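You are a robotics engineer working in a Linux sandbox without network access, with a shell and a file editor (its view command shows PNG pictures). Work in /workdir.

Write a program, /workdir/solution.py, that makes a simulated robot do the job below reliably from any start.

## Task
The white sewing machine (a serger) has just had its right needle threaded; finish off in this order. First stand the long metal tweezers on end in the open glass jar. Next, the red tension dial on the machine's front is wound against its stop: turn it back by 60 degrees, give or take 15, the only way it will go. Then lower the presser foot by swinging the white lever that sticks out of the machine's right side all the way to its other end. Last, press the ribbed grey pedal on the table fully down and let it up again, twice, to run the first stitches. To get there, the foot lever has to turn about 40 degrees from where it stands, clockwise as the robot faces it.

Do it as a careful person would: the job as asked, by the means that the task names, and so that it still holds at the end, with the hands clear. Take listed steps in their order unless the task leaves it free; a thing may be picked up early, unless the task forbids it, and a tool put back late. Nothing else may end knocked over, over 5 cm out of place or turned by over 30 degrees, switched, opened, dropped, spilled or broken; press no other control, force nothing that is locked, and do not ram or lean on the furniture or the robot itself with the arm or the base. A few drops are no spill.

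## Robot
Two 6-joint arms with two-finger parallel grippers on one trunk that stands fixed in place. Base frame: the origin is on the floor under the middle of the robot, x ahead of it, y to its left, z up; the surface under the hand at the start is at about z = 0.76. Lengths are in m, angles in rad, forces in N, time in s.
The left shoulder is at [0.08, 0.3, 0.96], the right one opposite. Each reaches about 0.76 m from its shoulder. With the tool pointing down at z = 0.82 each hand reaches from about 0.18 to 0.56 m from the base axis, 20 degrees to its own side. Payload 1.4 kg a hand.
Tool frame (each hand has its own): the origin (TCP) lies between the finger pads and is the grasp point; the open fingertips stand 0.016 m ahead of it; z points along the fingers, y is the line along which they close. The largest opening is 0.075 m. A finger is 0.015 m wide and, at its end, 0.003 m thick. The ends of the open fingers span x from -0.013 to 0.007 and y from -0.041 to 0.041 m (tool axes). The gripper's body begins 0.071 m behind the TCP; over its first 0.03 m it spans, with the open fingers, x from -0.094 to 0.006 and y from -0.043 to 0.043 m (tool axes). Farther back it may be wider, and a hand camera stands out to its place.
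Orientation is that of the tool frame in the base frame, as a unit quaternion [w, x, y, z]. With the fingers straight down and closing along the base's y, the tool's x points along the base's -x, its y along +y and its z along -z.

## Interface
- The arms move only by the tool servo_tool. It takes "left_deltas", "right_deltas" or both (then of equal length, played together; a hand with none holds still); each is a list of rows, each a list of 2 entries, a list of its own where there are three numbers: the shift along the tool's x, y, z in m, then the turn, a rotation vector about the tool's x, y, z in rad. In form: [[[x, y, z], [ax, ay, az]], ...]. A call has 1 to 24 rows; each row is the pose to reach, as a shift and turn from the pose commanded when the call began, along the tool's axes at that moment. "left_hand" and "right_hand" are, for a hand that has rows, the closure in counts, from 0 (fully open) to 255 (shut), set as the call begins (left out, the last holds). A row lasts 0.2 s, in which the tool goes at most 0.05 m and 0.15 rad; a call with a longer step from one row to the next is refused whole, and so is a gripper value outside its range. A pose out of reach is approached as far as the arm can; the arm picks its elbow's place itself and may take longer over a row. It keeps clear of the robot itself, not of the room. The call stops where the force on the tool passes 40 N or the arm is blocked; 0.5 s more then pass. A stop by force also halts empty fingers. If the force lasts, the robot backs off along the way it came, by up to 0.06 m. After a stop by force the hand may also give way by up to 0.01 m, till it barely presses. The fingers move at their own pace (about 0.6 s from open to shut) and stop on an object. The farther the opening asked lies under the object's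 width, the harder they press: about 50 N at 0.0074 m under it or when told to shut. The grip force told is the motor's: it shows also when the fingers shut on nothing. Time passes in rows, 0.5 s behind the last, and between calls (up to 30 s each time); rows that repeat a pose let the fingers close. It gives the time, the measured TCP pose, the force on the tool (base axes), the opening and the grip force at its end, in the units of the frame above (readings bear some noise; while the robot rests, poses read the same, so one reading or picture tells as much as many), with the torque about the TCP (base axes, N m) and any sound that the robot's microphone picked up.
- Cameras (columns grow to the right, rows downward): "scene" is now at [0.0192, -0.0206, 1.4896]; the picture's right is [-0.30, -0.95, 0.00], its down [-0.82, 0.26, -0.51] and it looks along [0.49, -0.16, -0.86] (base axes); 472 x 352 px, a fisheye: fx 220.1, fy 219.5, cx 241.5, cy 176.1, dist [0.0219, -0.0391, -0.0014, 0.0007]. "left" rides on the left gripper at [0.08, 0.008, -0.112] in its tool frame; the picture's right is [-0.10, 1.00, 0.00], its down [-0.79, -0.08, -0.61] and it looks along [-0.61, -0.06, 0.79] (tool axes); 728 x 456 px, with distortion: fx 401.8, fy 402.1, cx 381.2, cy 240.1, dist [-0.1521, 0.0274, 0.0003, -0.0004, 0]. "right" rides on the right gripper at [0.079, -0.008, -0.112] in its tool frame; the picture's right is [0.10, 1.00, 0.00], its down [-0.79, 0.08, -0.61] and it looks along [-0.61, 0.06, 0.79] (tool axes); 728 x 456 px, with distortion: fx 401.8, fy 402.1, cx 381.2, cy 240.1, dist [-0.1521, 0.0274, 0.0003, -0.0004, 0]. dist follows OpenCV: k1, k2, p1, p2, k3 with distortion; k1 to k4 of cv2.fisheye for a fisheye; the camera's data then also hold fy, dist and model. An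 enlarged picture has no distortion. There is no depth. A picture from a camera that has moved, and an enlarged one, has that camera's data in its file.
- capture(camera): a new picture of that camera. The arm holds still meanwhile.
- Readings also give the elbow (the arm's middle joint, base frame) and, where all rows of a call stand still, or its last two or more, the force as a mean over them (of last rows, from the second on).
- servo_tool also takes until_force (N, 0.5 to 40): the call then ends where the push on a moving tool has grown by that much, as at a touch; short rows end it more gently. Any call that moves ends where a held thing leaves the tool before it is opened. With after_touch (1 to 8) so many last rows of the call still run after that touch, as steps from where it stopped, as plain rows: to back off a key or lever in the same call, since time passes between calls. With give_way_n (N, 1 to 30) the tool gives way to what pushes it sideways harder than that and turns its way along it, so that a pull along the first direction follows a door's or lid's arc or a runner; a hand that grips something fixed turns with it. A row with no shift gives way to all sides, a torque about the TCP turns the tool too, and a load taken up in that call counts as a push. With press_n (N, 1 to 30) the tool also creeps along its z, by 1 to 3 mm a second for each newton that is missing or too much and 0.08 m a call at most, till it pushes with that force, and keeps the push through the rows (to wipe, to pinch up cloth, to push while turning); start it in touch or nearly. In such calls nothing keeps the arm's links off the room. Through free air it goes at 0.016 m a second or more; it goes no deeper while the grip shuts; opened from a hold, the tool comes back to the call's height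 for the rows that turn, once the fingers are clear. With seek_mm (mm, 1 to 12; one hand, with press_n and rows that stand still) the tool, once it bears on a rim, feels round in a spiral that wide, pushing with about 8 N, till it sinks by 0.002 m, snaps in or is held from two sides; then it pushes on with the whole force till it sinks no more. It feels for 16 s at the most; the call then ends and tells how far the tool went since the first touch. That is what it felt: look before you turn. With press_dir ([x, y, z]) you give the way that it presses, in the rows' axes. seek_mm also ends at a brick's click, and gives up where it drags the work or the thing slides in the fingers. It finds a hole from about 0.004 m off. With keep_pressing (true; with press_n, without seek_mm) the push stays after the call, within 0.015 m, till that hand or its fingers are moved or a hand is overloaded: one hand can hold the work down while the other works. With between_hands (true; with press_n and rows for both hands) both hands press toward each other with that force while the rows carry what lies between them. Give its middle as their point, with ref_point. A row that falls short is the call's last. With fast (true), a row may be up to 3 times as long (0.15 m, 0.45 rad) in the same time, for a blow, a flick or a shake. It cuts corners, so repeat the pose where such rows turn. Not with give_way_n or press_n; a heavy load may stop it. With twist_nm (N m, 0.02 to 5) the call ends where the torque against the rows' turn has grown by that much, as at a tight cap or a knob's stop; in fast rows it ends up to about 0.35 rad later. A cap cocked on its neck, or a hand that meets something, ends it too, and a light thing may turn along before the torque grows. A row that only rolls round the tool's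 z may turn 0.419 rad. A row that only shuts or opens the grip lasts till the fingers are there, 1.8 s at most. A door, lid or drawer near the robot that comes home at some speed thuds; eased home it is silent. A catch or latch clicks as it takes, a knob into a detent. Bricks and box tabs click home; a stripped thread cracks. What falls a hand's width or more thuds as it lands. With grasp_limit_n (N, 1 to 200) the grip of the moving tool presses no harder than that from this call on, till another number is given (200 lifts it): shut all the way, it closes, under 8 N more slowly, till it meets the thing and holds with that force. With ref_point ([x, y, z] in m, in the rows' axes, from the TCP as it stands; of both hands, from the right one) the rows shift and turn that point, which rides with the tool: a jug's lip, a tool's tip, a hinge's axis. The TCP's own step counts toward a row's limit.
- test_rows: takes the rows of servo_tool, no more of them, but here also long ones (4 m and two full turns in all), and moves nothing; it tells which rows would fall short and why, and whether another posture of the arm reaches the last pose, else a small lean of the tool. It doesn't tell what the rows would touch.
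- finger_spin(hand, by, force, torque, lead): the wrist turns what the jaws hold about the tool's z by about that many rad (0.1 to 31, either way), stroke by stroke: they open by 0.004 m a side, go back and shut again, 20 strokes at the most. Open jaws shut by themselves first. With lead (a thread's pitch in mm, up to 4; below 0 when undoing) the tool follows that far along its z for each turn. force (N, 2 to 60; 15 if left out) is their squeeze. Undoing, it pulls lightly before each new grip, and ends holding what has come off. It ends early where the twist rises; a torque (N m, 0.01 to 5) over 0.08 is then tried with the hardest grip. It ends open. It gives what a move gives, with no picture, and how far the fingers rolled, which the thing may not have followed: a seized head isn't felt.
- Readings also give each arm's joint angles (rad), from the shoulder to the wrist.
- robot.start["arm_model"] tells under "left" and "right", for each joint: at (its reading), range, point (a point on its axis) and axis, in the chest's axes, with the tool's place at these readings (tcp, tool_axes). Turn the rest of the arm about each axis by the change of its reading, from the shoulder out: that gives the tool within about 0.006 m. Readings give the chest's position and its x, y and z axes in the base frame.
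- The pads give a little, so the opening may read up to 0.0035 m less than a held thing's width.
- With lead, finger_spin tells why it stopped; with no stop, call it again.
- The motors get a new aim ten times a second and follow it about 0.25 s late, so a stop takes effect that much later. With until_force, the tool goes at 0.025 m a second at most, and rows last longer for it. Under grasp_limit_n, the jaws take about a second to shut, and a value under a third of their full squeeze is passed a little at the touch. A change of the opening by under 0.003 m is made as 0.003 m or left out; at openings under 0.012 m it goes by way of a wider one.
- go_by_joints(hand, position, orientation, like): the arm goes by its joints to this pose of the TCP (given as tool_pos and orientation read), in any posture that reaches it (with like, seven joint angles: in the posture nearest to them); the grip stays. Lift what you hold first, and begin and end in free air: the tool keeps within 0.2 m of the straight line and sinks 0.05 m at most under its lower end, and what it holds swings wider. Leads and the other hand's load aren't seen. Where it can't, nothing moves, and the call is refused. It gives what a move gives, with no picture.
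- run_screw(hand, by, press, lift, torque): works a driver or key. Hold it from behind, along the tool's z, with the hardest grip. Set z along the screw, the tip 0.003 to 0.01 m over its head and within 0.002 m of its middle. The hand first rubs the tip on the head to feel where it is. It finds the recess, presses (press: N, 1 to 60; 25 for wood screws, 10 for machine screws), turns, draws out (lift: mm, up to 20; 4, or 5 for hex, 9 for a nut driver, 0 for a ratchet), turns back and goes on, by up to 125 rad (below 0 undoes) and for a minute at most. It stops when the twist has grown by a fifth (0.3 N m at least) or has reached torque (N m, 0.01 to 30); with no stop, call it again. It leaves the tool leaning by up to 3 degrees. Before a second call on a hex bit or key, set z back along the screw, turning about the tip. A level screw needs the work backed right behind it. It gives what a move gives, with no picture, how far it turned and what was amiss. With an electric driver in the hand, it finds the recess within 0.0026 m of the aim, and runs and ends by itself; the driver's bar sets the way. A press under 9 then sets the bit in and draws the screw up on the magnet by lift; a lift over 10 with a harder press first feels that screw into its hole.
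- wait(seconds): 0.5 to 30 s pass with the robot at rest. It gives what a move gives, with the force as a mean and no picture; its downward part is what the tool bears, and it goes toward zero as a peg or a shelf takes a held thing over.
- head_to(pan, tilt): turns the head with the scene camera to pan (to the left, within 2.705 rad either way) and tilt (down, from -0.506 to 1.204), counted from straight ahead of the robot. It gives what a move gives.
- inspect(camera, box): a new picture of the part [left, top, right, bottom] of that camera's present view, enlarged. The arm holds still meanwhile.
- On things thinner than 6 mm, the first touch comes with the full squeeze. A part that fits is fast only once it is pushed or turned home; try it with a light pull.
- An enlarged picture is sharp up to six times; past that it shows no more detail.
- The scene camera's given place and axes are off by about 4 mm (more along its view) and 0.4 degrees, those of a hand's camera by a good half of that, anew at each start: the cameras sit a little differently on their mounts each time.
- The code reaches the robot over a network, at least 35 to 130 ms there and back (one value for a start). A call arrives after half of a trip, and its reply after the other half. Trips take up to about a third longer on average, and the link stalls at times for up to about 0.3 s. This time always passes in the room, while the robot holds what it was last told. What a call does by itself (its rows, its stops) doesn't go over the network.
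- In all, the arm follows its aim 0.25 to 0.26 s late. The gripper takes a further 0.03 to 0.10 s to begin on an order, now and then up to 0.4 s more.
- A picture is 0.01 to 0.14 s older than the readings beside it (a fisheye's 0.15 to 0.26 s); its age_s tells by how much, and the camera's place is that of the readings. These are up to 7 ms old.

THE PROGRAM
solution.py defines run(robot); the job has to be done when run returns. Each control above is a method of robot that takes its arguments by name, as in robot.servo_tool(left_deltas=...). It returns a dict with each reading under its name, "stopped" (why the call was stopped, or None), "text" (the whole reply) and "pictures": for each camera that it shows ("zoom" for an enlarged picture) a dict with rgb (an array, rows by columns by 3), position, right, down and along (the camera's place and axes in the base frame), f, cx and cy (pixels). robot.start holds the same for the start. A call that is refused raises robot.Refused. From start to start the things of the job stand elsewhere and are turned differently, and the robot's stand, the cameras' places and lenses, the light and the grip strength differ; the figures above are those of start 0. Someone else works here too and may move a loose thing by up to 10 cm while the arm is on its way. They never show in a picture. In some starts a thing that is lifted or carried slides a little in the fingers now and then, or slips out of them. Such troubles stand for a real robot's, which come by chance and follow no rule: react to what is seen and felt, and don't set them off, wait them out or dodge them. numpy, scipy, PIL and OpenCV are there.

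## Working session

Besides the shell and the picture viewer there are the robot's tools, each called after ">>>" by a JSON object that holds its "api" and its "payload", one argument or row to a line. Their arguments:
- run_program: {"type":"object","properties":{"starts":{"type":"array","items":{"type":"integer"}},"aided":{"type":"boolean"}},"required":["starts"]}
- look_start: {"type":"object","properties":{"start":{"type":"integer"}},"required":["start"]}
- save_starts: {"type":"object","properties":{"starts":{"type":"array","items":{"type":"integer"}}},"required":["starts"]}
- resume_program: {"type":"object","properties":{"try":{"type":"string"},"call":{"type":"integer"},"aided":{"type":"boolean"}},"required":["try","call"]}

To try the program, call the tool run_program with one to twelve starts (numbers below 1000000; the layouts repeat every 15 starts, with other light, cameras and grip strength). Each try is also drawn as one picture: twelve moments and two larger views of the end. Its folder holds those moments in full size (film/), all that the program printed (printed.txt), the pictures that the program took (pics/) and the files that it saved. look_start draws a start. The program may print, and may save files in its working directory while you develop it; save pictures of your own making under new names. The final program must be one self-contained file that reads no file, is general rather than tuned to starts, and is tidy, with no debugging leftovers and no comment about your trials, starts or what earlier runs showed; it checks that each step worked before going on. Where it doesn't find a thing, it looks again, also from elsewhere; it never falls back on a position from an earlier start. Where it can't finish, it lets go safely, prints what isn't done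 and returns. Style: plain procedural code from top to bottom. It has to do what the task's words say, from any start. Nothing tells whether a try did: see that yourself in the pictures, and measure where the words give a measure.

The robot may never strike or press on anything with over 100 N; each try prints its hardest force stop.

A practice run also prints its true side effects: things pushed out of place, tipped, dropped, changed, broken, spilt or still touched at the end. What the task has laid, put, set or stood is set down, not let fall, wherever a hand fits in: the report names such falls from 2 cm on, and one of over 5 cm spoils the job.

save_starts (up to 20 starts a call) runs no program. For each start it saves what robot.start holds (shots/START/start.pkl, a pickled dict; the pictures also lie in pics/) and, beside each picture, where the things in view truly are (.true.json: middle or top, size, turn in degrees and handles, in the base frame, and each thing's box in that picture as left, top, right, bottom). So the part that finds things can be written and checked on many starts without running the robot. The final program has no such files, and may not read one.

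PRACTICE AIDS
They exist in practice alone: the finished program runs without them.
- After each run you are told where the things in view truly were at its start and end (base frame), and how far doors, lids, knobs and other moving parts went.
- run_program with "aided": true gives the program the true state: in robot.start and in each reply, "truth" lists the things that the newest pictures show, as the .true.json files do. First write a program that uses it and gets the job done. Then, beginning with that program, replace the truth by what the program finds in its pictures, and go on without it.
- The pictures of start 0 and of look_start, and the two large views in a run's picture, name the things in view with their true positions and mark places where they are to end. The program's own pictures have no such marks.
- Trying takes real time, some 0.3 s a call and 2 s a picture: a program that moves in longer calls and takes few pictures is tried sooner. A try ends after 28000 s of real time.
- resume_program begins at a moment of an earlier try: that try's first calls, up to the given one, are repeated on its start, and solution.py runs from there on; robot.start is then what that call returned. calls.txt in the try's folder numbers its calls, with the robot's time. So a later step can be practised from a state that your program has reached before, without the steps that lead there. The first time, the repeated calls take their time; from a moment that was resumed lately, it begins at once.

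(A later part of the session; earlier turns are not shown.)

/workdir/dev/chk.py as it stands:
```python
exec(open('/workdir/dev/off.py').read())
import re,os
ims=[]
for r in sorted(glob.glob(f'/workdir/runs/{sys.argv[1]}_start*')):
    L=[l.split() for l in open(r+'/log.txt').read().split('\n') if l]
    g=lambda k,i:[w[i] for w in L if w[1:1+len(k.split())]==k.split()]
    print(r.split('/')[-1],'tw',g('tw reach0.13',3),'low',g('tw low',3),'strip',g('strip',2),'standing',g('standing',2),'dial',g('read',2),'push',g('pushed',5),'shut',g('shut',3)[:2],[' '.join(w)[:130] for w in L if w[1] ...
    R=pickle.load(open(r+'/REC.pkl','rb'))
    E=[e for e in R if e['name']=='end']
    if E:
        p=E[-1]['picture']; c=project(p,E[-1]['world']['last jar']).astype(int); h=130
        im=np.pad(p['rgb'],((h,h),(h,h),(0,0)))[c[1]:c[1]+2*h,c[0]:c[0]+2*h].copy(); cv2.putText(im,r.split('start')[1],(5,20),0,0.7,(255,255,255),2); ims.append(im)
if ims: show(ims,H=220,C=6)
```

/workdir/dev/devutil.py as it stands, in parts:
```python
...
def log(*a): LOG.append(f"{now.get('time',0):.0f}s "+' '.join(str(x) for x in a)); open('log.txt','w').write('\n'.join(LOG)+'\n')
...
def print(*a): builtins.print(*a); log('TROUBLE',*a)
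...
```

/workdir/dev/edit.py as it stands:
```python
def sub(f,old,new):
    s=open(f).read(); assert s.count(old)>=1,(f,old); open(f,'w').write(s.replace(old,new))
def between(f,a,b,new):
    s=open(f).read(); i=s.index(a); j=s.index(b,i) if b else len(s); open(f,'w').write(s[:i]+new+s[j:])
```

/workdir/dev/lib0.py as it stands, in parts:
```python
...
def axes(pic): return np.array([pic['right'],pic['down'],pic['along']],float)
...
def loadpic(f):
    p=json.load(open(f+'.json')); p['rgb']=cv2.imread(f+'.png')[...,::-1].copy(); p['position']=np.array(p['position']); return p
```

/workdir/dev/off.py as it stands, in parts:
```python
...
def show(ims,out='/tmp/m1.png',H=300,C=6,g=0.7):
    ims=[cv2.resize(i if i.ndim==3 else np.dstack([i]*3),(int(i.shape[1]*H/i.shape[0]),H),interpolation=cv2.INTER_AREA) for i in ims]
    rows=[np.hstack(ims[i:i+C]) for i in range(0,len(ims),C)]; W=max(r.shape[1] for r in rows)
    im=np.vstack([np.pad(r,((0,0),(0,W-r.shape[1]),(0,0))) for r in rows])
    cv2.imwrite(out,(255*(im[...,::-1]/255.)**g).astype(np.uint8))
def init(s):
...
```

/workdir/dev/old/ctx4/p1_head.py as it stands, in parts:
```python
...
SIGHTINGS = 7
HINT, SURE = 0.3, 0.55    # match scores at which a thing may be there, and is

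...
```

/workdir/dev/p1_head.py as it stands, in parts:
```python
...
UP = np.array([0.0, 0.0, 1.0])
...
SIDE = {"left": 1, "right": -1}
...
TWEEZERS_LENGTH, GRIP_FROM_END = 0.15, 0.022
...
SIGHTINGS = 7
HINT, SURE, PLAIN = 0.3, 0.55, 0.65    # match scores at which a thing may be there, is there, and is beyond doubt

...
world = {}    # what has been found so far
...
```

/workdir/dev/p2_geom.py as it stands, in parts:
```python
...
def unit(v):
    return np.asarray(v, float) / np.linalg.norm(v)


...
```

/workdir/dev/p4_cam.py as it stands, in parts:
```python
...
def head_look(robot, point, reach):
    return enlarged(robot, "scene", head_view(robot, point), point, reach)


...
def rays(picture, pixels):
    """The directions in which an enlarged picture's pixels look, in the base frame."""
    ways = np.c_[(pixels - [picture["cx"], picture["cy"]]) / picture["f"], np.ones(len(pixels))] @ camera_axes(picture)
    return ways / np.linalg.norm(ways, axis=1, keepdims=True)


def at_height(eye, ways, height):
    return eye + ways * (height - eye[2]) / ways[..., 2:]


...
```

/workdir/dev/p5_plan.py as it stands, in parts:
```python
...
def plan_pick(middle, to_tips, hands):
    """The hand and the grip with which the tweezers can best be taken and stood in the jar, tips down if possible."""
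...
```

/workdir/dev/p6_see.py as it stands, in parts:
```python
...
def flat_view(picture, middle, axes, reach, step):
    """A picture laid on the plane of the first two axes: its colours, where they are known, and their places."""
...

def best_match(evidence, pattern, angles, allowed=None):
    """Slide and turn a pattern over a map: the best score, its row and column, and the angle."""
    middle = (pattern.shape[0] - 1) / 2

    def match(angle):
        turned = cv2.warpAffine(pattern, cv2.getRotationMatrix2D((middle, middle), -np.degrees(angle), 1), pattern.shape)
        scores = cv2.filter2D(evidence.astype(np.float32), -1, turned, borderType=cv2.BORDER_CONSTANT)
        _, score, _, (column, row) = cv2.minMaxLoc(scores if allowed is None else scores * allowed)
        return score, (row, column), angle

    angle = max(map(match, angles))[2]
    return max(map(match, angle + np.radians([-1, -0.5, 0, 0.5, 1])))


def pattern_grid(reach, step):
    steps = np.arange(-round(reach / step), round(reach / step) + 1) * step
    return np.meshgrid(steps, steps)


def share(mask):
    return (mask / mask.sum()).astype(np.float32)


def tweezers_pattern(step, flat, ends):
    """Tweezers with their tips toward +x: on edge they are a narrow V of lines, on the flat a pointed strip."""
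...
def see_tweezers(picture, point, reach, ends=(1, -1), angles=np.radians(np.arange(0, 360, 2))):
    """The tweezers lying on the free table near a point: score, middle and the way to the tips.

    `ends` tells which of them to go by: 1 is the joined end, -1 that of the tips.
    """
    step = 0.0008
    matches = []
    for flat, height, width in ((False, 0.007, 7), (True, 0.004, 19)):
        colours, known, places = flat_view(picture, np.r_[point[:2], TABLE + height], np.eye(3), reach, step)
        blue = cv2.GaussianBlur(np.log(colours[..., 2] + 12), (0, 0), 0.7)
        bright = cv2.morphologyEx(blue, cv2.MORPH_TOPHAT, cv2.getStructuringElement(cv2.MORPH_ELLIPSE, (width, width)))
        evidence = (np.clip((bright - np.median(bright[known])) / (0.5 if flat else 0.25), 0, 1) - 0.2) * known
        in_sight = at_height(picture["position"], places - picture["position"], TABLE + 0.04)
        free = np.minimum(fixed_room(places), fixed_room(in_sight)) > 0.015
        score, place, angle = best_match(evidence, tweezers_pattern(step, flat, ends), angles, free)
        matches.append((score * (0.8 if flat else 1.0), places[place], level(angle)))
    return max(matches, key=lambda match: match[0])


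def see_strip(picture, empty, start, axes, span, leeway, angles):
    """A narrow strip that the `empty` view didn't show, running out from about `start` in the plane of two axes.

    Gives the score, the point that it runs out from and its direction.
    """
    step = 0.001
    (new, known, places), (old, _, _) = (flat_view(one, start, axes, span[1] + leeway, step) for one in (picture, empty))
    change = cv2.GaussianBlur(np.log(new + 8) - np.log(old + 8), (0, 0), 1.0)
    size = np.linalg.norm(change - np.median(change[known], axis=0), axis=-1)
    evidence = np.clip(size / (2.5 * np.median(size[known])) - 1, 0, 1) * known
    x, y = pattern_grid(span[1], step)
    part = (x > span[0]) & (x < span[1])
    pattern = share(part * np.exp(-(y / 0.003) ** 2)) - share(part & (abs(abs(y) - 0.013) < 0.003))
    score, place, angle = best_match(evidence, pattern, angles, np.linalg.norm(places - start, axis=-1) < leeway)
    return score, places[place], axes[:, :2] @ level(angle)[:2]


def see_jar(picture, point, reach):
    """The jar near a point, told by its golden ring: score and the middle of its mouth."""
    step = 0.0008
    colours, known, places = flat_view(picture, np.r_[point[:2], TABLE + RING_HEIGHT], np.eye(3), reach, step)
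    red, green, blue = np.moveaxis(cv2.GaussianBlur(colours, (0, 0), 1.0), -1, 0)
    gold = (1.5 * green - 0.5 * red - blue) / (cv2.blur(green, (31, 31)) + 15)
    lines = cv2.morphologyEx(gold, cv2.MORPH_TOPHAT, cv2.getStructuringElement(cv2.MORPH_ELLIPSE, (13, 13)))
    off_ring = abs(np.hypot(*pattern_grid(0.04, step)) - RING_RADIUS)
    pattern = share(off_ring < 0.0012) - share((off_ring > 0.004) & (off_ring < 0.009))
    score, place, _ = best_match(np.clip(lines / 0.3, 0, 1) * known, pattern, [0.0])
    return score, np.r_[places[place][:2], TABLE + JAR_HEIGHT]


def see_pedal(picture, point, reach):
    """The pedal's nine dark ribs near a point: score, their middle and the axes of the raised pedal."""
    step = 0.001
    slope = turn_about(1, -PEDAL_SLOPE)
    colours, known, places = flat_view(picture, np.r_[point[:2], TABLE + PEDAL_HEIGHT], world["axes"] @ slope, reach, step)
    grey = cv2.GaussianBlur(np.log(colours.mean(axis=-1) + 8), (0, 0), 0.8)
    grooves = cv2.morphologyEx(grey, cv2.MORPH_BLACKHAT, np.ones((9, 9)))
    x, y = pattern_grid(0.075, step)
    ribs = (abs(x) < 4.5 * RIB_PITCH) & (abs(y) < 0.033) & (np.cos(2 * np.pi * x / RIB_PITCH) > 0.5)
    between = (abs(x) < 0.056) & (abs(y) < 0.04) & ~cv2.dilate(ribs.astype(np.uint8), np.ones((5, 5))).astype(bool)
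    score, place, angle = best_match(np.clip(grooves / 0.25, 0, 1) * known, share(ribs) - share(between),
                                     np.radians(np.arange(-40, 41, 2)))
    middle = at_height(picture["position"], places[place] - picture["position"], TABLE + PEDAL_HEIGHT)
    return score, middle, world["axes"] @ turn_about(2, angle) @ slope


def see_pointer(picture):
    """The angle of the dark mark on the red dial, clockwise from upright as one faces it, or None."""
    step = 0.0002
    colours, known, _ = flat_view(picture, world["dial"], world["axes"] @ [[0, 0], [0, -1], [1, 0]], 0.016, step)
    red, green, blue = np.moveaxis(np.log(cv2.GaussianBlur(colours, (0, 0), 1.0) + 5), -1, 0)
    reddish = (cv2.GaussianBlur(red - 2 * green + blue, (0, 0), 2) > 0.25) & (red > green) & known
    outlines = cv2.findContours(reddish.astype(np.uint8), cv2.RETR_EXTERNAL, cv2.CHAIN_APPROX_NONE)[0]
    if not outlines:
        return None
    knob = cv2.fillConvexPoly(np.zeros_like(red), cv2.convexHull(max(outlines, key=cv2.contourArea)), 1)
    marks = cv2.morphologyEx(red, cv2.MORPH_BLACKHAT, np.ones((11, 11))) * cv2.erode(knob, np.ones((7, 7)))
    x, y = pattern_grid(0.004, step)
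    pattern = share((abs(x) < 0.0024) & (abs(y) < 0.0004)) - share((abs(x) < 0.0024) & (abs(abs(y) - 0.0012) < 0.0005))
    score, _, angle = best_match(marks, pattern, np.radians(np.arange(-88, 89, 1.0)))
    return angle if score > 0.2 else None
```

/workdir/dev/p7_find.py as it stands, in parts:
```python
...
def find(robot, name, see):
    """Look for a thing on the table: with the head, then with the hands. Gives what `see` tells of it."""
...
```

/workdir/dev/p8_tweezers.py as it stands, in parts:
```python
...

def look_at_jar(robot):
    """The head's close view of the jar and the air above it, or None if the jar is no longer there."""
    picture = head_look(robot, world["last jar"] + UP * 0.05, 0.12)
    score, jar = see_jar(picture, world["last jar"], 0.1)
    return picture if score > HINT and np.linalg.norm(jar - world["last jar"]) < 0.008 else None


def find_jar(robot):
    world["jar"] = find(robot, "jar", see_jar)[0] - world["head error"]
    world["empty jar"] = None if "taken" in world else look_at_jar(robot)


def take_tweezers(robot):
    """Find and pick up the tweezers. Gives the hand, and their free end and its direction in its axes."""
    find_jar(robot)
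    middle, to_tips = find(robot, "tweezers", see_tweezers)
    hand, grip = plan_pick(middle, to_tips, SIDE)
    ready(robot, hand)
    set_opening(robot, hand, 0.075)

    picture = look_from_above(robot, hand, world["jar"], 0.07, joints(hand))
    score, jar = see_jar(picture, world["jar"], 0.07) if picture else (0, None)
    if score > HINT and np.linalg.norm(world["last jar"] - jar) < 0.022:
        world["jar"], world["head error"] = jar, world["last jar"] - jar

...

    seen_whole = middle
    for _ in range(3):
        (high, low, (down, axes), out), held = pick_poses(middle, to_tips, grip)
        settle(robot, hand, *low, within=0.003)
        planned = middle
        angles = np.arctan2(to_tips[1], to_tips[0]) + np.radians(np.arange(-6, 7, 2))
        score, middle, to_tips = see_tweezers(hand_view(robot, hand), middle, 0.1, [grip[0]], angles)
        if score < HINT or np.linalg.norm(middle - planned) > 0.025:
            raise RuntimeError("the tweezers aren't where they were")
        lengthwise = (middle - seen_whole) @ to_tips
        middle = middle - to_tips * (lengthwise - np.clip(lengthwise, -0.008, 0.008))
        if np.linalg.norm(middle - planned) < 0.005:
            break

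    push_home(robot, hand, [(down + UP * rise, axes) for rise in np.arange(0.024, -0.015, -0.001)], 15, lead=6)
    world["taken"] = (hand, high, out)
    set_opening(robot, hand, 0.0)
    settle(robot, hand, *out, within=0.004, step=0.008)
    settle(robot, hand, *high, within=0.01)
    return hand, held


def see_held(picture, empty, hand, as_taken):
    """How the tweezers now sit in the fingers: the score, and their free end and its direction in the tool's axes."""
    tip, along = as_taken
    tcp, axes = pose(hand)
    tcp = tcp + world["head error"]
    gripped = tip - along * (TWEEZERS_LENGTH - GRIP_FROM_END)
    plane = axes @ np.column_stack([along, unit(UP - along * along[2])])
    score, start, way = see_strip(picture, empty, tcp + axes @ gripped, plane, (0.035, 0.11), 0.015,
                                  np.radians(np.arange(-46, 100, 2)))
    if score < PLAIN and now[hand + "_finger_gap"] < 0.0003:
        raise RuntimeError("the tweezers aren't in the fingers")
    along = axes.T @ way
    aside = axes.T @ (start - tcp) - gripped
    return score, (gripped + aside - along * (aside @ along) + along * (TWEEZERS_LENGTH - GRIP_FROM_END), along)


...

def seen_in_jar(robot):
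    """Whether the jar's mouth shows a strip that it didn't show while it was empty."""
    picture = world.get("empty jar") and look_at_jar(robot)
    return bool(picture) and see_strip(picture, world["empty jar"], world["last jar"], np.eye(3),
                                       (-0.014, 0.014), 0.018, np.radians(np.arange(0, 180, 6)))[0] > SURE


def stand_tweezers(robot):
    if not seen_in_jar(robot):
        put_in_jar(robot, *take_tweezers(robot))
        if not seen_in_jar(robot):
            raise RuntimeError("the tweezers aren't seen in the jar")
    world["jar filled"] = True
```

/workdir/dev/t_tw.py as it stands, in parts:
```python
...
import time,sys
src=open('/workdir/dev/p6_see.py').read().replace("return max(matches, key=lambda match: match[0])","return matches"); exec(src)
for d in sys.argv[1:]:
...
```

```bash
cd /workdir && cut -c1-200 runs/019_start37/log.txt | grep -v " jar 0.1 " | awk '$1+0>140' | head -100; python3 dev/chk.py 019
```

```text
141s pushed 39 15 to 23 [0.9 0.4 5.8]
143s shut right 0.002
146s DONE take_tweezers
151s DROP []
153s shut right 0.0
162s strip 0.53
162s TROUBLE Trouble at the step 'stand the tweezers in the jar': the tweezers aren't in the fingers.
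180s standing 0.09
183s jar 0.2 0.77 [ 0.254  -0.0343] [0.245, -0.032, 0.809]
185s jar 0.13 0.77 [ 0.254  -0.0343] [0.245, -0.032, 0.809]
190s tw reach0.2 0.83 [ 0.2818 -0.1223  0.764 ] 172 [0.276, -0.116, 0.761] 173.0
197s tw reach0.13 0.85 [ 0.2834 -0.1199  0.764 ] 172 [0.276, -0.116, 0.761] 173.0
197s pick ('right', (1, 1, -0.08))
207s jar 0.07 0.48 [ 0.2412 -0.0295] [0.245, -0.032, 0.809]
211s tw reach0.13 0.83 [ 0.2706 -0.1167  0.764 ] 172 [0.276, -0.116, 0.761] 173.0
211s pick ('right', (1, 1, -0.08))
218s jar 0.16 0.73 [ 0.254  -0.0343] [0.245, -0.032, 0.809]
224s tw low 0.83 [ 0.2706 -0.1151  0.764 ] 172 [0.276, -0.116, 0.761] 173.0
234s pushed 39 15 to 23 [ 1.1  1.4 -0.7]
236s shut right 0.0067
239s DONE take_tweezers
250s strip 0.63
250s held 0.0067 [-17.386    0.     -56.4467] [ 0.7925  0.     -0.6099]
250s TROUBLE Trouble at the step 'stand the tweezers in the jar': the jar is out of reach.
268s standing 0.18
270s jar 0.2 0.78 [ 0.254  -0.0343] [0.245, -0.032, 0.809]
272s jar 0.13 0.78 [ 0.254  -0.0343] [0.245, -0.032, 0.809]
277s tw reach0.2 0.85 [ 0.2818 -0.1215  0.764 ] 170 [0.274, -0.117, 0.761] 171.0
284s tw reach0.13 0.84 [ 0.2818 -0.1215  0.764 ] 170 [0.274, -0.117, 0.761] 171.0
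284s pick ('right', (1, 1, -0.08))
295s jar 0.07 0.49 [ 0.2412 -0.0295] [0.245, -0.032, 0.809]
298s tw reach0.13 0.82 [ 0.2698 -0.1175  0.764 ] 170 [0.274, -0.117, 0.761] 171.0
298s pick ('right', (1, 1, -0.08))
306s jar 0.16 0.73 [ 0.254  -0.0343] [0.245, -0.032, 0.809]
309s tw low 0.83 [ 0.2682 -0.1159  0.764 ] 170 [0.274, -0.117, 0.761] 171.0
321s pushed 39 15 to 24 [-0.1 -1.   4. ]
322s shut right 0.007
326s DONE take_tweezers
338s strip 0.56
338s held 0.007 [-16.0902  -0.     -54.3125] [ 0.803  0.    -0.596]
338s TROUBLE Trouble at the step 'stand the tweezers in the jar': the jar is out of reach.
355s standing 0.2
357s jar 0.2 0.77 [ 0.254  -0.0343] [0.245, -0.032, 0.809]
360s jar 0.13 0.77 [ 0.254  -0.0343] [0.245, -0.032, 0.809]
364s tw reach0.2 0.85 [ 0.2802 -0.1239  0.764 ] 168 [0.272, -0.119, 0.761] 169.0
371s tw reach0.13 0.85 [ 0.2802 -0.1239  0.764 ] 168 [0.272, -0.119, 0.761] 169.0
371s pick ('right', (1, 1, -0.08))
382s jar 0.07 0.5 [ 0.242  -0.0295] [0.245, -0.032, 0.809]
386s tw reach0.13 0.82 [ 0.2666 -0.1207  0.764 ] 168 [0.272, -0.119, 0.761] 169.0
386s pick ('right', (1, 1, -0.08))
394s jar 0.16 0.74 [ 0.254  -0.0343] [0.245, -0.032, 0.809]
397s tw low 0.81 [ 0.2674 -0.1183  0.764 ] 168 [0.272, -0.119, 0.761] 169.0
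409s pushed 39 15 to 24 [-3.3 -2.1  3.3]
410s shut right 0.007
414s DONE take_tweezers
426s strip 0.66
426s held 0.007 [ 1.1188  0.     13.9552] [ 0.9968  0.     -0.0799]
433s strip 0.84
433s held 0.007 [ 1.0389  0.     12.9584] [ 0.9968  0.     -0.0799]
439s strip 0.8
439s held 0.007 [ 0.9718 -0.      1.3832] [ 0.983  -0.     -0.1837]
439s DONE aim_at_jar
455s pushed 45 8 to 33 [ 0.8 -0.3  0.9]
465s TROUBLE Trouble at the step 'stand the tweezers in the jar': the tweezers aren't seen in the jar.
470s jar 0.2 0.73 [ 0.2556 -0.0431] [0.246, -0.04, 0.809]
472s jar 0.13 0.75 [ 0.2548 -0.0431] [0.246, -0.04, 0.809]
477s tw reach0.2 0.32 [ 0.3938 -0.2455  0.764 ] 88 [0.243, -0.031, 0.832] -77.0
484s tw reach0.13 0.27 [ 0.3922 -0.2455  0.764 ] 87 [0.243, -0.031, 0.832] -77.0
489s tw reach0.2 0.28 [ 0.3855 -0.4179  0.764 ] -91 [0.243, -0.031, 0.832] -77.0
496s tw reach0.2 0.3 [ 0.2809 -0.0979  0.764 ] -31 [0.243, -0.031, 0.832] -77.0
504s tw reach0.13 0.28 [ 0.2793 -0.1011  0.764 ] -38 [0.243, -0.031, 0.832] -77.0
509s tw reach0.2 0.28 [0.2691 0.0189 0.767 ] 130 [0.243, -0.031, 0.832] -77.0
516s tw reach0.2 0.19 [0.1869 0.3149 0.764 ] -48 [0.243, -0.031, 0.832] -77.0
524s tw reach0.2 0.26 [ 0.3831 -0.3717  0.764 ] -97 [0.243, -0.031, 0.832] -77.0
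532s tw reach0.2 0.27 [ 0.3945 -0.2453  0.764 ] 85 [0.243, -0.031, 0.832] -77.0
539s tw reach0.2 0.28 [0.2827 0.0187 0.767 ] 118 [0.243, -0.031, 0.832] -77.0
546s tw reach0.2 0.19 [0.2581 0.1603 0.767 ] 87 [0.243, -0.031, 0.832] -77.0
558s tw reach0.2 0.58 [0.2545 0.0253 0.764 ] -92 [0.243, -0.031, 0.832] -77.0
558s pick ('right', (1, 1, 0.05))
567s jar 0.07 0.45 [ 0.2436 -0.0383] [0.246, -0.04, 0.809]
570s tw reach0.13 0.55 [0.2241 0.0141 0.764 ] 106 [0.243, -0.031, 0.832] -77.0
570s TROUBLE Trouble at the step 'stand the tweezers in the jar': the tweezers can't be brought to the jar from where they lie.
579s standing 0.13
582s jar 0.2 0.73 [ 0.2556 -0.0431] [0.246, -0.04, 0.809]
584s jar 0.13 0.76 [ 0.2548 -0.0431] [0.246, -0.04, 0.809]
589s tw reach0.2 0.29 [0.2729 0.0189 0.767 ] 128 [0.243, -0.031, 0.832] -77.0
597s tw reach0.2 0.29 [ 0.3855 -0.4171  0.764 ] -91 [0.243, -0.031, 0.832] -77.0
604s tw reach0.2 0.31 [ 0.2041 -0.0555  0.764 ] -27 [0.243, -0.031, 0.832] -77.0
611s tw reach0.13 0.29 [ 0.2009 -0.0419  0.764 ] -35 [0.243, -0.031, 0.832] -77.0
616s tw reach0.2 0.3 [ 0.2027 -0.0411  0.764 ] -35 [0.243, -0.031, 0.832] -77.0
624s tw reach0.2 0.2 [0.1861 0.3157 0.764 ] -48 [0.243, -0.031, 0.832] -77.0
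632s tw reach0.2 0.25 [ 0.3839 -0.3741  0.764 ] -96 [0.243, -0.031, 0.832] -77.0
639s tw reach0.2 0.27 [ 0.3945 -0.2453  0.764 ] 85 [0.243, -0.031, 0.832] -77.0
646s tw reach0.2 0.27 [0.2723 0.0187 0.767 ] 127 [0.243, -0.031, 0.832] -77.0
653s tw reach0.2 0.18 [0.2589 0.1403 0.767 ] -87 [0.243, -0.031, 0.832] -77.0
665s tw reach0.2 0.61 [0.2529 0.0701 0.764 ] -91 [0.243, -0.031, 0.832] -77.0
665s pick ('right', (1, 1, -0.08))
675s jar 0.07 0.44 [ 0.246  -0.0391] [0.246, -0.04, 0.809]
679s tw reach0.13 0.18 [0.3489 0.1277 0.767 ] -118 [0.243, -0.031, 0.832] -77.0
679s TROUBLE Trouble at the step 'stand the tweezers in the jar': the tweezers aren't where they were.
019_start17 tw ['0.93', '0.88', '0.77', '0.82', '0.78', '0.81', '0.77', '0.77'] low ['0.57', '0.61', '0.63', '0.7', '0.63'] strip ['0.47', '0.95', '0.96'] standing ['0.11', '0.09', '0.09', '0.99'] dial [] push ['21', '23', '43'] shut ['0.0018', '0.0'] ["137s reply None ['heard: thud']", "147s TROUBLE Trouble at the step 'stand the tweezers in the jar': the tweezers aren't in the fingers.", "280s TROUBLE Trouble at the step 'stand the tweezers in the jar': the tweezers aren't where they were.", "337s TROUBLE Trouble at the step 'stand the tweezers in the jar': the tweezers aren't where they were."]
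019_start37 tw ['0.88', '0.76', '0.85', '0.83', '0.84', '0.82', '0.85', '0.82', '0.27', '0.28', '0.55', '0.29', '0.18'] low ['0.9', '0.83', '0.83', '0.81'] strip ['0.53', '0.63', '0.56', '0.66', '0.84', '0.8'] standing ['0.09', '0.18', '0.2', '0.13', '0.29'] dial [] push ['23', '23', '24', '24', '33'] shut ['0.002', '0.0'] ["162s TROUBLE Trouble at the step 'stand the tweezers in the jar': the tweezers aren't in the fingers.", "250s TROUBLE Trouble at the step 'stand the tweezers in the jar': the jar is out of reach.", "338s TROUBLE Trouble at the step 'stand the tweezers in the jar': the jar is out of reach.", "465s TROUBLE Trouble at the step 'stand the tweezers in the jar': the tweezers aren't seen in the jar.", "570s TROUBLE Trouble at the step 'stand the tweezers in the jar': the tweezers can't be brought to the jar from where they lie.", "679s TROUBLE Trouble at the step 'stand the tweezers in the jar': the tweezers aren't where they were.", "796s TROUBLE Trouble at the step 'stand the tweezers in the jar': the tweezers can't be brought to the jar from where they lie.", '806s TROUBLE Not done: stand the tweezers in the jar; turn the red dial back; lower the presser foot; press the pedal twice.']
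```

```bash
cd /workdir && cut -c1-200 runs/019_start17/log.txt | grep -v " jar 0.1 " | awk '$1+0>140' | head -70
```

```text
147s strip 0.47
147s TROUBLE Trouble at the step 'stand the tweezers in the jar': the tweezers aren't in the fingers.
164s standing 0.11
167s jar 0.2 0.62 [ 0.261  -0.0545] [0.256, -0.054, 0.809]
169s jar 0.13 0.68 [ 0.261  -0.0545] [0.256, -0.054, 0.809]
174s tw reach0.2 0.22 [ 0.1843 -0.3273  0.764 ] 22 [0.341, 0.021, 0.764] 99.0
181s tw reach0.2 0.24 [ 0.4947 -0.4677  0.764 ] -100 [0.341, 0.021, 0.764] 99.0
188s tw reach0.2 0.26 [ 0.281  -0.1213  0.767 ] -126 [0.341, 0.021, 0.764] 99.0
195s tw reach0.2 0.83 [0.3496 0.0163 0.767 ] 99 [0.341, 0.021, 0.764] 99.0
202s tw reach0.13 0.77 [0.348  0.0195 0.767 ] 99 [0.341, 0.021, 0.764] 99.0
202s pick ('left', (1, 1, -0.08))
262s jar 0.07 0.73 [ 0.2594 -0.0585] [0.256, -0.054, 0.809]
268s tw reach0.13 0.82 [0.344  0.0123 0.767 ] 98 [0.341, 0.021, 0.764] 99.0
268s pick ('left', (-1, -1, 0.35))
276s jar 0.16 0.52 [ 0.2618 -0.0553] [0.256, -0.054, 0.809]
280s tw low 0.61 [ 0.3512 -0.0157  0.767 ] 98 [0.341, 0.021, 0.764] 99.0
280s TROUBLE Trouble at the step 'stand the tweezers in the jar': the tweezers aren't where they were.
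290s standing 0.09
292s jar 0.2 0.61 [ 0.261  -0.0545] [0.256, -0.054, 0.809]
295s jar 0.13 0.66 [ 0.261  -0.0545] [0.256, -0.054, 0.809]
300s tw reach0.2 0.77 [0.348  0.0195 0.767 ] 99 [0.341, 0.021, 0.764] 99.0
307s tw reach0.13 0.78 [0.348  0.0187 0.767 ] 99 [0.341, 0.021, 0.764] 99.0
307s pick ('left', (-1, -1, 0.35))
318s jar 0.07 0.72 [ 0.2602 -0.0601] [0.256, -0.054, 0.809]
324s tw reach0.13 0.81 [0.3456 0.0091 0.767 ] 98 [0.341, 0.021, 0.764] 99.0
324s pick ('left', (-1, -1, 0.35))
332s jar 0.16 0.55 [ 0.2618 -0.0553] [0.256, -0.054, 0.809]
337s tw low 0.63 [ 0.3512 -0.0157  0.767 ] 98 [0.341, 0.021, 0.764] 99.0
337s TROUBLE Trouble at the step 'stand the tweezers in the jar': the tweezers aren't where they were.
346s standing 0.09
349s jar 0.2 0.64 [ 0.261  -0.0545] [0.256, -0.054, 0.809]
351s jar 0.13 0.66 [ 0.261  -0.0545] [0.256, -0.054, 0.809]
356s tw reach0.2 0.76 [0.3488 0.0179 0.767 ] 99 [0.341, 0.021, 0.764] 99.0
363s tw reach0.13 0.77 [0.348  0.0187 0.767 ] 99 [0.341, 0.021, 0.764] 99.0
363s pick ('left', (-1, -1, 0.35))
375s jar 0.07 0.73 [ 0.2618 -0.0601] [0.256, -0.054, 0.809]
380s tw reach0.13 0.77 [0.3456 0.0091 0.767 ] 98 [0.341, 0.021, 0.764] 99.0
380s pick ('left', (-1, -1, 0.35))
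388s jar 0.16 0.53 [ 0.2618 -0.0553] [0.256, -0.054, 0.809]
392s tw low 0.7 [ 0.3504 -0.0109  0.767 ] 98 [0.341, 0.021, 0.764] 99.0
395s tw low 0.63 [ 0.3517 -0.0201  0.767 ] 99 [0.341, 0.021, 0.764] 99.0
406s pushed 39 15 to 23 [0.7 0.  0.8]
407s shut left 0.0009
411s DONE take_tweezers
423s strip 0.95
423s held 0.0009 [ 0.7419 -0.      2.5278] [-0.9508 -0.      0.3099]
429s strip 0.96
429s held 0.0009 [ 1.1688 -0.      3.6203] [-0.948   0.      0.3182]
429s DONE aim_at_jar
446s pushed 45 8 to 43 [0.3 0.3 1.7]
459s standing 0.99
459s DONE stand_tweezers
```

```bash
cd /workdir && cat > /tmp/v.py <<'EOF'
exec(open('/workdir/dev/off.py').read())
R=pickle.load(open('/workdir/runs/019_start37/REC.pkl','rb'))
H=[e for e in R if e['name']=='held']
ims=[]
for e in [H[0],H[1],H[3],H[5]]:
    ims.append(e['picture']['rgb'])
for e in [H[0],H[1],H[3],H[5]]:
    d=np.abs(np.log(e['picture']['rgb']+8.)-np.log(e['empty']['rgb']+8.)).mean(-1)
    ims.append(np.clip(d*400,0,255).astype(np.uint8))
show(ims,H=380,C=4)
EOF
python3 /tmp/v.py
```

```text
(no output)
```

View /tmp/m1.png

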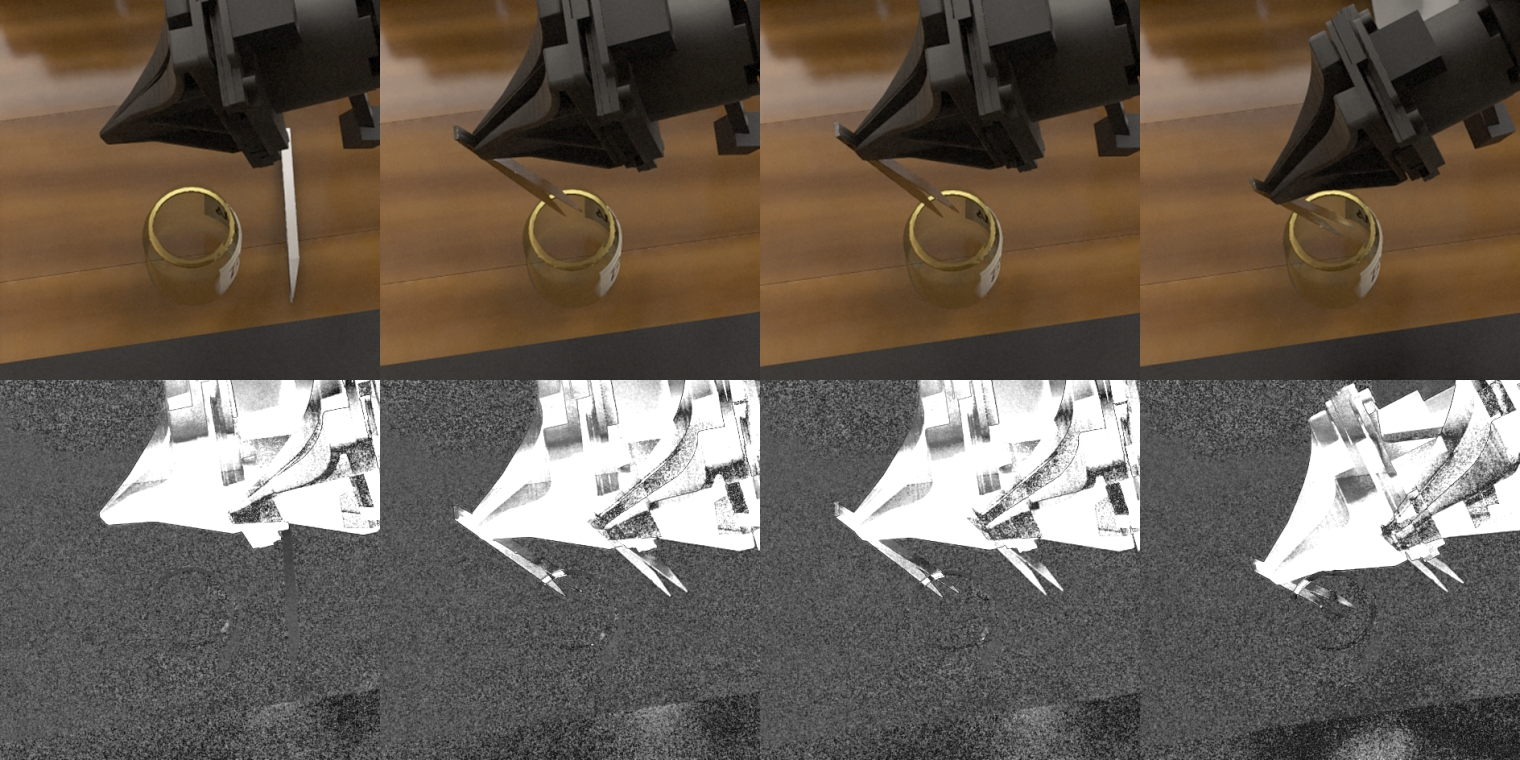

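```bash
cd /workdir && cat > dev/t_strip.py <<'EOF'
exec(open('/workdir/dev/off.py').read())
def strip2(picture, empty, start, axes, span, leeway, angles, mode):
    step = 0.001
    (new, known, places), (old, _, _) = (flat_view(one, start, axes, span[1] + leeway, step) for one in (picture, empty))
    change = cv2.GaussianBlur(np.log(new + 8) - np.log(old + 8), (0, 0), 1.0)
    size = np.linalg.norm(change - np.median(change[known], axis=0), axis=-1)
    evidence = (np.clip(size / (2.5 * np.median(size[known])) - 1, 0, 1) * known).astype(np.float32)
    x, y = pattern_grid(span[1], step)
    part = (x > span[0]) & (x < span[1])
    allowed=np.linalg.norm(places - start, axis=-1) < leeway
    core=share(part * np.exp(-(y / 0.003) ** 2))
    if mode==0: pats=[core - share(part & (abs(abs(y) - 0.013) < 0.003))]
    if mode==1: pats=[core - share(part & (abs(y - s*0.013) < 0.003)) for s in (-1,1)]
    middle = (x.shape[0] - 1) / 2
    def match(angle):
        sc=np.min([cv2.filter2D(evidence, -1, cv2.warpAffine(p, cv2.getRotationMatrix2D((middle, middle), -np.degrees(angle), 1), p.shape), borderType=cv2.BORDER_CONSTANT) for p in pats],axis=0)
        _, score, _, (column, row) = cv2.minMaxLoc(sc * allowed)
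        return score, (row, column), angle
    return max(map(match, angles))
for r in sorted(glob.glob('/workdir/runs/01[5-7]_start*')):
    R=pickle.load(open(r+'/REC.pkl','rb')); out=[]
    for e in R:
        if e['name'] in('over','mouth') and e.get('empty'):
            tip,along=e['held']; tcp,axes=e['pose']; tcp=tcp+e['world']['head error']
            gripped = tip - along * (TWEEZERS_LENGTH - GRIP_FROM_END)
            plane = axes @ np.column_stack([along, unit(UP - along * along[2])])
            s=[strip2(e['picture'],e['empty'],tcp+axes@gripped,plane,(0.035,0.11),0.015,np.radians(np.arange(-46,100,2)),m) for m in (0,1)]
            t=''
            if e['line']:
                u=plane.T@e['line'][1]; u=u*np.sign(u[0]); t=f"true{np.degrees(np.arctan2(u[1],u[0])):.0f}" if np.linalg.norm(np.cross(e['line'][0]-tcp,e['line'][1]))<0.03 else 'NONE'
            out.append(e['name'][0]+' '+' '.join(f"{a[0]:.2f}@{np.degrees(a[2]):.0f}" for a in s)+' '+t)
        if e['name']=='end':
            s=[strip2(e['picture'],e['world']['empty jar'],e['world']['last jar'],np.eye(3),(-0.014,0.014),0.018,np.radians(np.arange(0,180,6)),m)[0] for m in (0,1)]
            out.append(f"E {s[0]:.2f} {s[1]:.2f}")
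    print(r[-11:],' | '.join(out),flush=True)
EOF
time python3 dev/t_strip.py
```

```text
015_start30 o 0.98@0 0.98@0 true-1 | m 0.96@0 0.95@0 true-1 | E 0.95 0.94
015_start31 o 0.99@-2 0.99@-2 true-1 | m 0.96@2 0.94@2 true1 | E 1.00 0.99
015_start32 o 0.89@2 0.89@2 true1 | m 0.57@2 0.55@2 true-0 | E 0.98 0.97
015_start33 o 0.99@0 0.99@0 true-1 | m 0.95@0 0.91@0 true-1 | E 0.93 0.92
015_start36 o 0.99@0 0.99@0 true-1 | m 0.99@0 0.99@0 true-1 | E 0.97 0.95
015_start38 o 0.99@0 0.99@0 true-1 | m 0.99@0 0.98@2 true-1 | E 0.90 0.90
015_start40 o 0.08@62 0.05@62 NONE | E 0.94 0.94
015_start44 o 0.99@0 0.99@0 true-1 | m 0.97@0 0.97@0 true-0 | E 0.88 0.86
016_start22 o 0.99@-2 0.99@-2 true-2 | m 0.99@0 0.99@0 true-1 | E 0.96 0.96
016_start25 o 1.00@0 1.00@0 true0 | m 0.99@-2 0.99@-2 true1 | E 0.99 0.99
016_start26 o 0.74@2 0.73@2 true-0 | m 0.99@-2 0.99@-2 true-3 | E 1.00 1.00
016_start27 o 0.89@2 0.89@2 true-2 | m 0.95@-4 0.95@-4 true-4 | E 0.99 0.99
016_start29 o 0.99@0 0.99@0 true-0 | m 0.96@0 0.96@0 true1 | E 0.89 0.89
016_start34 o 0.98@2 0.98@2 true2 | o 0.99@0 0.99@0 true-0 | m 1.00@0 1.00@0 true-1 | E 1.00 1.00
016_start35 o 0.91@2 0.88@6 true1 | m 0.99@0 0.99@0 true-1 | E 1.00 1.00
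016_start39 o 0.98@0 0.96@0 true0 | m 0.98@0 0.98@0 true-0 | E 0.88 0.88
017_start17 o 0.47@-42 0.14@-32 NONE | E 0.37 0.37 | o 0.25@-38 0.19@-46 true4 | E 0.18 0.18 | E 0.21 0.21 | o 0.89@2 0.86@2 true5 | o 0.96@0 0.95@0 true3 | m 0.92@0 0.90@0 true1 | E 0.99 0.99
017_start23 o 0.42@-40 0.17@32 NONE | E 0.20 0.19 | E 0.10 0.09 | E 0.07 0.07 | E 0.11 0.11 | E 0.23 0.23 | E 0.14 0.14
017_start37 o 0.51@-40 0.13@-46 NONE | E 0.11 0.10 | o 0.79@-6 0.78@-6 true-5 | m 0.56@0 0.54@2 true2 | o 0.44@-24 0.14@-14 true-5 | E 0.30 0.28 | o 0.16@-46 0.16@-44 true-5 | E 0.30 0.26 | o 0.18@-46 0.15@-42 true-5 | E 0.34 0.34 | o 0.14@-46 0.12@-38 NONE | E 0.26 0.24 | o 0.19@-46 0.17@-46 true-4
017_start41 o 0.48@-42 0.07@0 NONE | E 0.29 0.28 | o 0.72@2 0.72@2 true0 | m 0.94@-2 0.92@-2 true-2 | E 0.97 0.96
real	0m54.128s
user	0m49.344s
sys	0m4.912s
```

```bash
cd /workdir/dev && python3 - <<'EOF'
from edit import *
between('p6_see.py','def best_match','def pattern_grid','''def best_match(evidence, patterns, angles, allowed=1.0):
    """Slide and turn patterns over a map: the best score that all of them reach, its row and column, and the angle."""
    size = patterns[0].shape
    middle = (size[0] - 1) / 2

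    def match(angle):
        turned = cv2.getRotationMatrix2D((middle, middle), -np.degrees(angle), 1)
        scores = [cv2.filter2D(evidence.astype(np.float32), -1, cv2.warpAffine(pattern, turned, size),
                               borderType=cv2.BORDER_CONSTANT) for pattern in patterns]
        _, score, _, (column, row) = cv2.minMaxLoc(np.min(scores, axis=0) * allowed)
        return score, (row, column), angle

    angle = max(map(match, angles))[2]
    return max(map(match, angle + np.radians([-1, -0.5, 0, 0.5, 1])))


''')
sub('p6_see.py','best_match(evidence, tweezers_pattern(step, flat, ends), angles, free)','best_match(evidence, [tweezers_pattern(step, flat, ends)], angles, free)')
sub('p6_see.py','''    pattern = share(part * np.exp(-(y / 0.003) ** 2)) - share(part & (abs(abs(y) - 0.013) < 0.003))
    score, place, angle = best_match(evidence, pattern, angles,''','''    edges = [share(part * np.exp(-(y / 0.003) ** 2)) - share(part & (abs(y - aside) < 0.003)) for aside in (-0.013, 0.013)]
    score, place, angle = best_match(evidence, edges, angles,''')
sub('p6_see.py','* known, pattern, [0.0])','* known, [pattern], [0.0])')
sub('p6_see.py','* known, share(ribs) - share(between),','* known, [share(ribs) - share(between)],')
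sub('p6_see.py','best_match(marks, pattern, ','best_match(marks, [pattern], ')
sub('p1_head.py','HINT, SURE, PLAIN = 0.3, 0.55, 0.65    # match scores at which a thing may be there, is there, and is beyond doubt','HINT, SURE = 0.3, 0.55    # match scores at which a thing may be there, and is')
sub('p8_tweezers.py','score < PLAIN and','score < SURE and')

between('p8_tweezers.py','def look_at_jar','    hand, grip = plan_pick(middle, to_tips, SIDE)','''def look_at_jar(robot):
    """The head's close view of the jar and the air above it, or None if the jar is no longer there."""
    picture = head_look(robot, world["last jar"] + UP * 0.05, 0.12)
    score, jar = see_jar(picture, world["last jar"], 0.1)
    return dict(picture, jar=jar) if score > HINT and np.linalg.norm(jar - world["last jar"]) < 0.008 else None


def find_jar(robot):
    world["jar"] = find(robot, "jar", see_jar)[0] - world["head error"]


def take_tweezers(robot):
    """Find and pick up the tweezers. Gives the hand, and their free end and its direction in its axes."""
    find_jar(robot)
    world["empty jar"] = world.get("empty jar") or look_at_jar(robot)
    middle, to_tips = find(robot, "tweezers", see_tweezers)
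''')
between('p8_tweezers.py','        if score < HINT or np.linalg.norm(middle - planned) > 0.025:','        if np.linalg.norm(middle - planned) < 0.005:','''        lengthwise = (middle - seen_whole) @ to_tips
        middle = middle - to_tips * (lengthwise - np.clip(lengthwise, -0.008, 0.008))
        if score < HINT or abs(lengthwise) > 0.04 or np.linalg.norm(middle - planned) > 0.025:
            raise RuntimeError("the tweezers aren't where they were")
''')
between('p8_tweezers.py','def seen_in_jar','def stand_tweezers','''def seen_in_jar(robot):
    """Whether the jar's mouth shows a strip that it didn't show while it was empty."""
    find_jar(robot)
    picture, empty = look_at_jar(robot), world["empty jar"]
    if not picture or not empty:
        return False
    empty = dict(empty, position=empty["position"] + picture["jar"] - empty["jar"])
    return see_strip(picture, empty, picture["jar"], np.eye(3), (-0.014, 0.014), 0.018,
                     np.radians(np.arange(0, 180, 6)))[0] > SURE


''')
EOF
sed -n 1,60p p8_tweezers.py; tail -22 p8_tweezers.py
```

```text
# ---------------------------------------------------------------- the tweezers

def look_at_jar(robot):
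    """The head's close view of the jar and the air above it, or None if the jar is no longer there."""
    picture = head_look(robot, world["last jar"] + UP * 0.05, 0.12)
    score, jar = see_jar(picture, world["last jar"], 0.1)
    return dict(picture, jar=jar) if score > HINT and np.linalg.norm(jar - world["last jar"]) < 0.008 else None


def find_jar(robot):
    world["jar"] = find(robot, "jar", see_jar)[0] - world["head error"]


def take_tweezers(robot):
    """Find and pick up the tweezers. Gives the hand, and their free end and its direction in its axes."""
    find_jar(robot)
    world["empty jar"] = world.get("empty jar") or look_at_jar(robot)
    middle, to_tips = find(robot, "tweezers", see_tweezers)
    hand, grip = plan_pick(middle, to_tips, SIDE)
    ready(robot, hand)
    set_opening(robot, hand, 0.075)

    picture = look_from_above(robot, hand, world["jar"], 0.07, joints(hand))
    score, jar = see_jar(picture, world["jar"], 0.07) if picture else (0, None)
    if score > HINT and np.linalg.norm(world["last jar"] - jar) < 0.022:
        world["jar"], world["head error"] = jar, world["last jar"] - jar

    picture = look_from_above(robot, hand, middle, 0.12, joints_for(hand, *pick_poses(middle, to_tips, grip)[0][0]))
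    if picture:
        score, middle, to_tips = see_tweezers(picture, middle, 0.13)
        if score < SURE:
            raise RuntimeError("the tweezers aren't where they were")
        hand, grip = plan_pick(middle, to_tips, [hand])
    set_opening(robot, hand, 0.04)
    travel(robot, hand, joints_for(hand, *pick_poses(middle, to_tips, grip)[0][0]))
    score, jar = see_jar(head_look(robot, world["last jar"], 0.18), world["last jar"], 0.16)
    if score > SURE and np.linalg.norm(world["last jar"] - jar) > 0.008:
        raise RuntimeError("the jar has been moved")

    seen_whole = middle
    for _ in range(3):
        (high, low, (down, axes), out), held = pick_poses(middle, to_tips, grip)
        settle(robot, hand, *low, within=0.003)
        planned = middle
        angles = np.arctan2(to_tips[1], to_tips[0]) + np.radians(np.arange(-6, 7, 2))
        score, middle, to_tips = see_tweezers(hand_view(robot, hand), middle, 0.1, [grip[0]], angles)
        lengthwise = (middle - seen_whole) @ to_tips
        middle = middle - to_tips * (lengthwise - np.clip(lengthwise, -0.008, 0.008))
        if score < HINT or abs(lengthwise) > 0.04 or np.linalg.norm(middle - planned) > 0.025:
            raise RuntimeError("the tweezers aren't where they were")
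        if np.linalg.norm(middle - planned) < 0.005:
            break

    push_home(robot, hand, [(down + UP * rise, axes) for rise in np.arange(0.024, -0.015, -0.001)], 15, lead=6)
    world["taken"] = (hand, high, out)
    set_opening(robot, hand, 0.0)
    settle(robot, hand, *out, within=0.004, step=0.008)
    settle(robot, hand, *high, within=0.01)
    set_opening(robot, hand, 0.03)
    del world["taken"]
    withdraw(robot, hand)


def seen_in_jar(robot):
    """Whether the jar's mouth shows a strip that it didn't show while it was empty."""
    find_jar(robot)
    picture, empty = look_at_jar(robot), world["empty jar"]
    if not picture or not empty:
        return False
    empty = dict(empty, position=empty["position"] + picture["jar"] - empty["jar"])
    return see_strip(picture, empty, picture["jar"], np.eye(3), (-0.014, 0.014), 0.018,
                     np.radians(np.arange(0, 180, 6)))[0] > SURE


def stand_tweezers(robot):
    if not seen_in_jar(robot):
        put_in_jar(robot, *take_tweezers(robot))
        if not seen_in_jar(robot):
            raise RuntimeError("the tweezers aren't seen in the jar")
    world["jar filled"] = True
```

```bash
cd /workdir && ls runs/016_start22/pics | head -12; ls runs/016_start22/pics | wc -l; cat > dev/t_jar.py <<'EOF'
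exec(open('/workdir/dev/off.py').read())
import os
for r in sorted(glob.glob('/workdir/runs/01[56]_start*')):
    s=int(r.split('start')[1]); init(s); jar=world.get('jar')
    if jar is None:
        R=pickle.load(open(r+'/REC.pkl','rb')); jar=R[-1]['world']['last jar']
    T=[];F=[]
    for f in sorted(glob.glob(r+'/pics/*zoom.png'))[:16]:
        p=loadpic(f)
        if p['position'][2]<1.4: continue
        c=at_height(np.array(p['position']),rays(p,np.array([[p['rgb'].shape[1]/2,p['rgb'].shape[0]/2]]))[0],0.8)
        sc,pl=see_jar(p,c,0.2)
        (T if np.linalg.norm((pl-jar)[:2])<0.025 else F).append(round(sc,2))
    print(s,'true',T,'false',F,flush=True)
EOF
python3 dev/t_jar.py
```

```text
000_left.json
000_left.png
000_right.json
000_right.png
000_scene.json
000_scene.png
006_scene.json
006_scene.png
007_zoom.json
007_zoom.png
010_scene.json
010_scene.png
146Traceback (most recent call last):
  File "/workdir/dev/t_jar.py", line 9, in <module>
    p=loadpic(f)
  File "/workdir/dev/lib0.py", line 63, in loadpic
    p=json.load(open(f+'.json')); p['rgb']=cv2.imread(f+'.png')[...,::-1].copy(); p['position']=np.array(p['position']); return p
                ~~~~^^^^^^^^^^^
FileNotFoundError: [Errno 2] No such file or directory: '/workdir/runs/015_start30/pics/007_zoom.png.json'
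```

```bash
cd /workdir && sed -i "s/p=loadpic(f)/p=loadpic(f[:-4])/" dev/t_jar.py && python3 dev/t_jar.py
```

```text
30 true [0.78, 0.81, 0.77, 0.8] false [0.07, 0.06, 0.03, 0.04, 0.04, 0.04, 0.03, 0.04, 0.04, 0.04, 0.03]
31 true [0.89, 0.89, 0.88, 0.14] false [0.1, 0.08, 0.07, 0.03, 0.05, 0.03, 0.03]
32 true [0.49, 0.67, 0.29, 0.51, 0.71] false [0.07, 0.09, 0.06, 0.09, 0.08, 0.06, 0.05, 0.08, 0.07, 0.06]
33 true [0.31, 0.78, 0.16, 0.3, 0.81] false [0.11, 0.04, 0.05, 0.03, 0.04, 0.03, 0.03, 0.04, 0.02]
36 true [0.86, 0.86, 0.85, 0.87] false [0.05, 0.08, 0.06, 0.07, 0.03, 0.05, 0.04, 0.04, 0.03, 0.04, 0.04, 0.05]
38 true [0.93, 0.5, 0.27, 0.93, 0.94] false [0.13, 0.06, 0.07, 0.05, 0.03, 0.04, 0.04, 0.04, 0.05]
40 true [0.83, 0.63, 0.84, 0.84] false [0.06, 0.04, 0.1, 0.07, 0.04, 0.05, 0.06, 0.07, 0.05, 0.06, 0.05, 0.02]
44 true [0.79, 0.75, 0.79, 0.78, 0.78, 0.44] false [0.06, 0.05, 0.03, 0.03, 0.03, 0.03, 0.03, 0.03]
22 true [0.42, 0.82, 0.43, 0.81, 0.82] false [0.05, 0.07, 0.04, 0.04, 0.03, 0.04, 0.03, 0.04, 0.03]
25 true [0.86, 0.77, 0.86, 0.88, 0.88] false [0.05, 0.04, 0.11, 0.08, 0.06, 0.09, 0.1, 0.1, 0.07, 0.09, 0.07]
26 true [0.7, 0.7, 0.75, 0.72] false [0.13, 0.11, 0.08, 0.03, 0.04, 0.04, 0.04, 0.04, 0.03, 0.03, 0.04, 0.03]
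27 true [0.8, 0.78, 0.8, 0.81] false [0.09, 0.08, 0.06, 0.06, 0.04, 0.05, 0.05, 0.05, 0.06, 0.06, 0.06, 0.05]
29 true [0.78, 0.74, 0.8, 0.79, 0.76, 0.78, 0.46] false [0.12, 0.1, 0.05, 0.04, 0.03, 0.04, 0.03, 0.03, 0.04]
34 true [0.86, 0.84, 0.87, 0.87] false [0.06, 0.07, 0.04, 0.03, 0.03, 0.04, 0.03, 0.04, 0.04, 0.03, 0.03, 0.03]
35 true [0.9, 0.3, 0.4, 0.89, 0.9, 0.88] false [0.07, 0.07, 0.05, 0.1, 0.03, 0.04, 0.04, 0.06]
39 true [0.45, 0.9, 0.45, 0.89, 0.88] false [0.12, 0.05, 0.07, 0.04, 0.03, 0.04, 0.03, 0.04, 0.03, 0.03]
```

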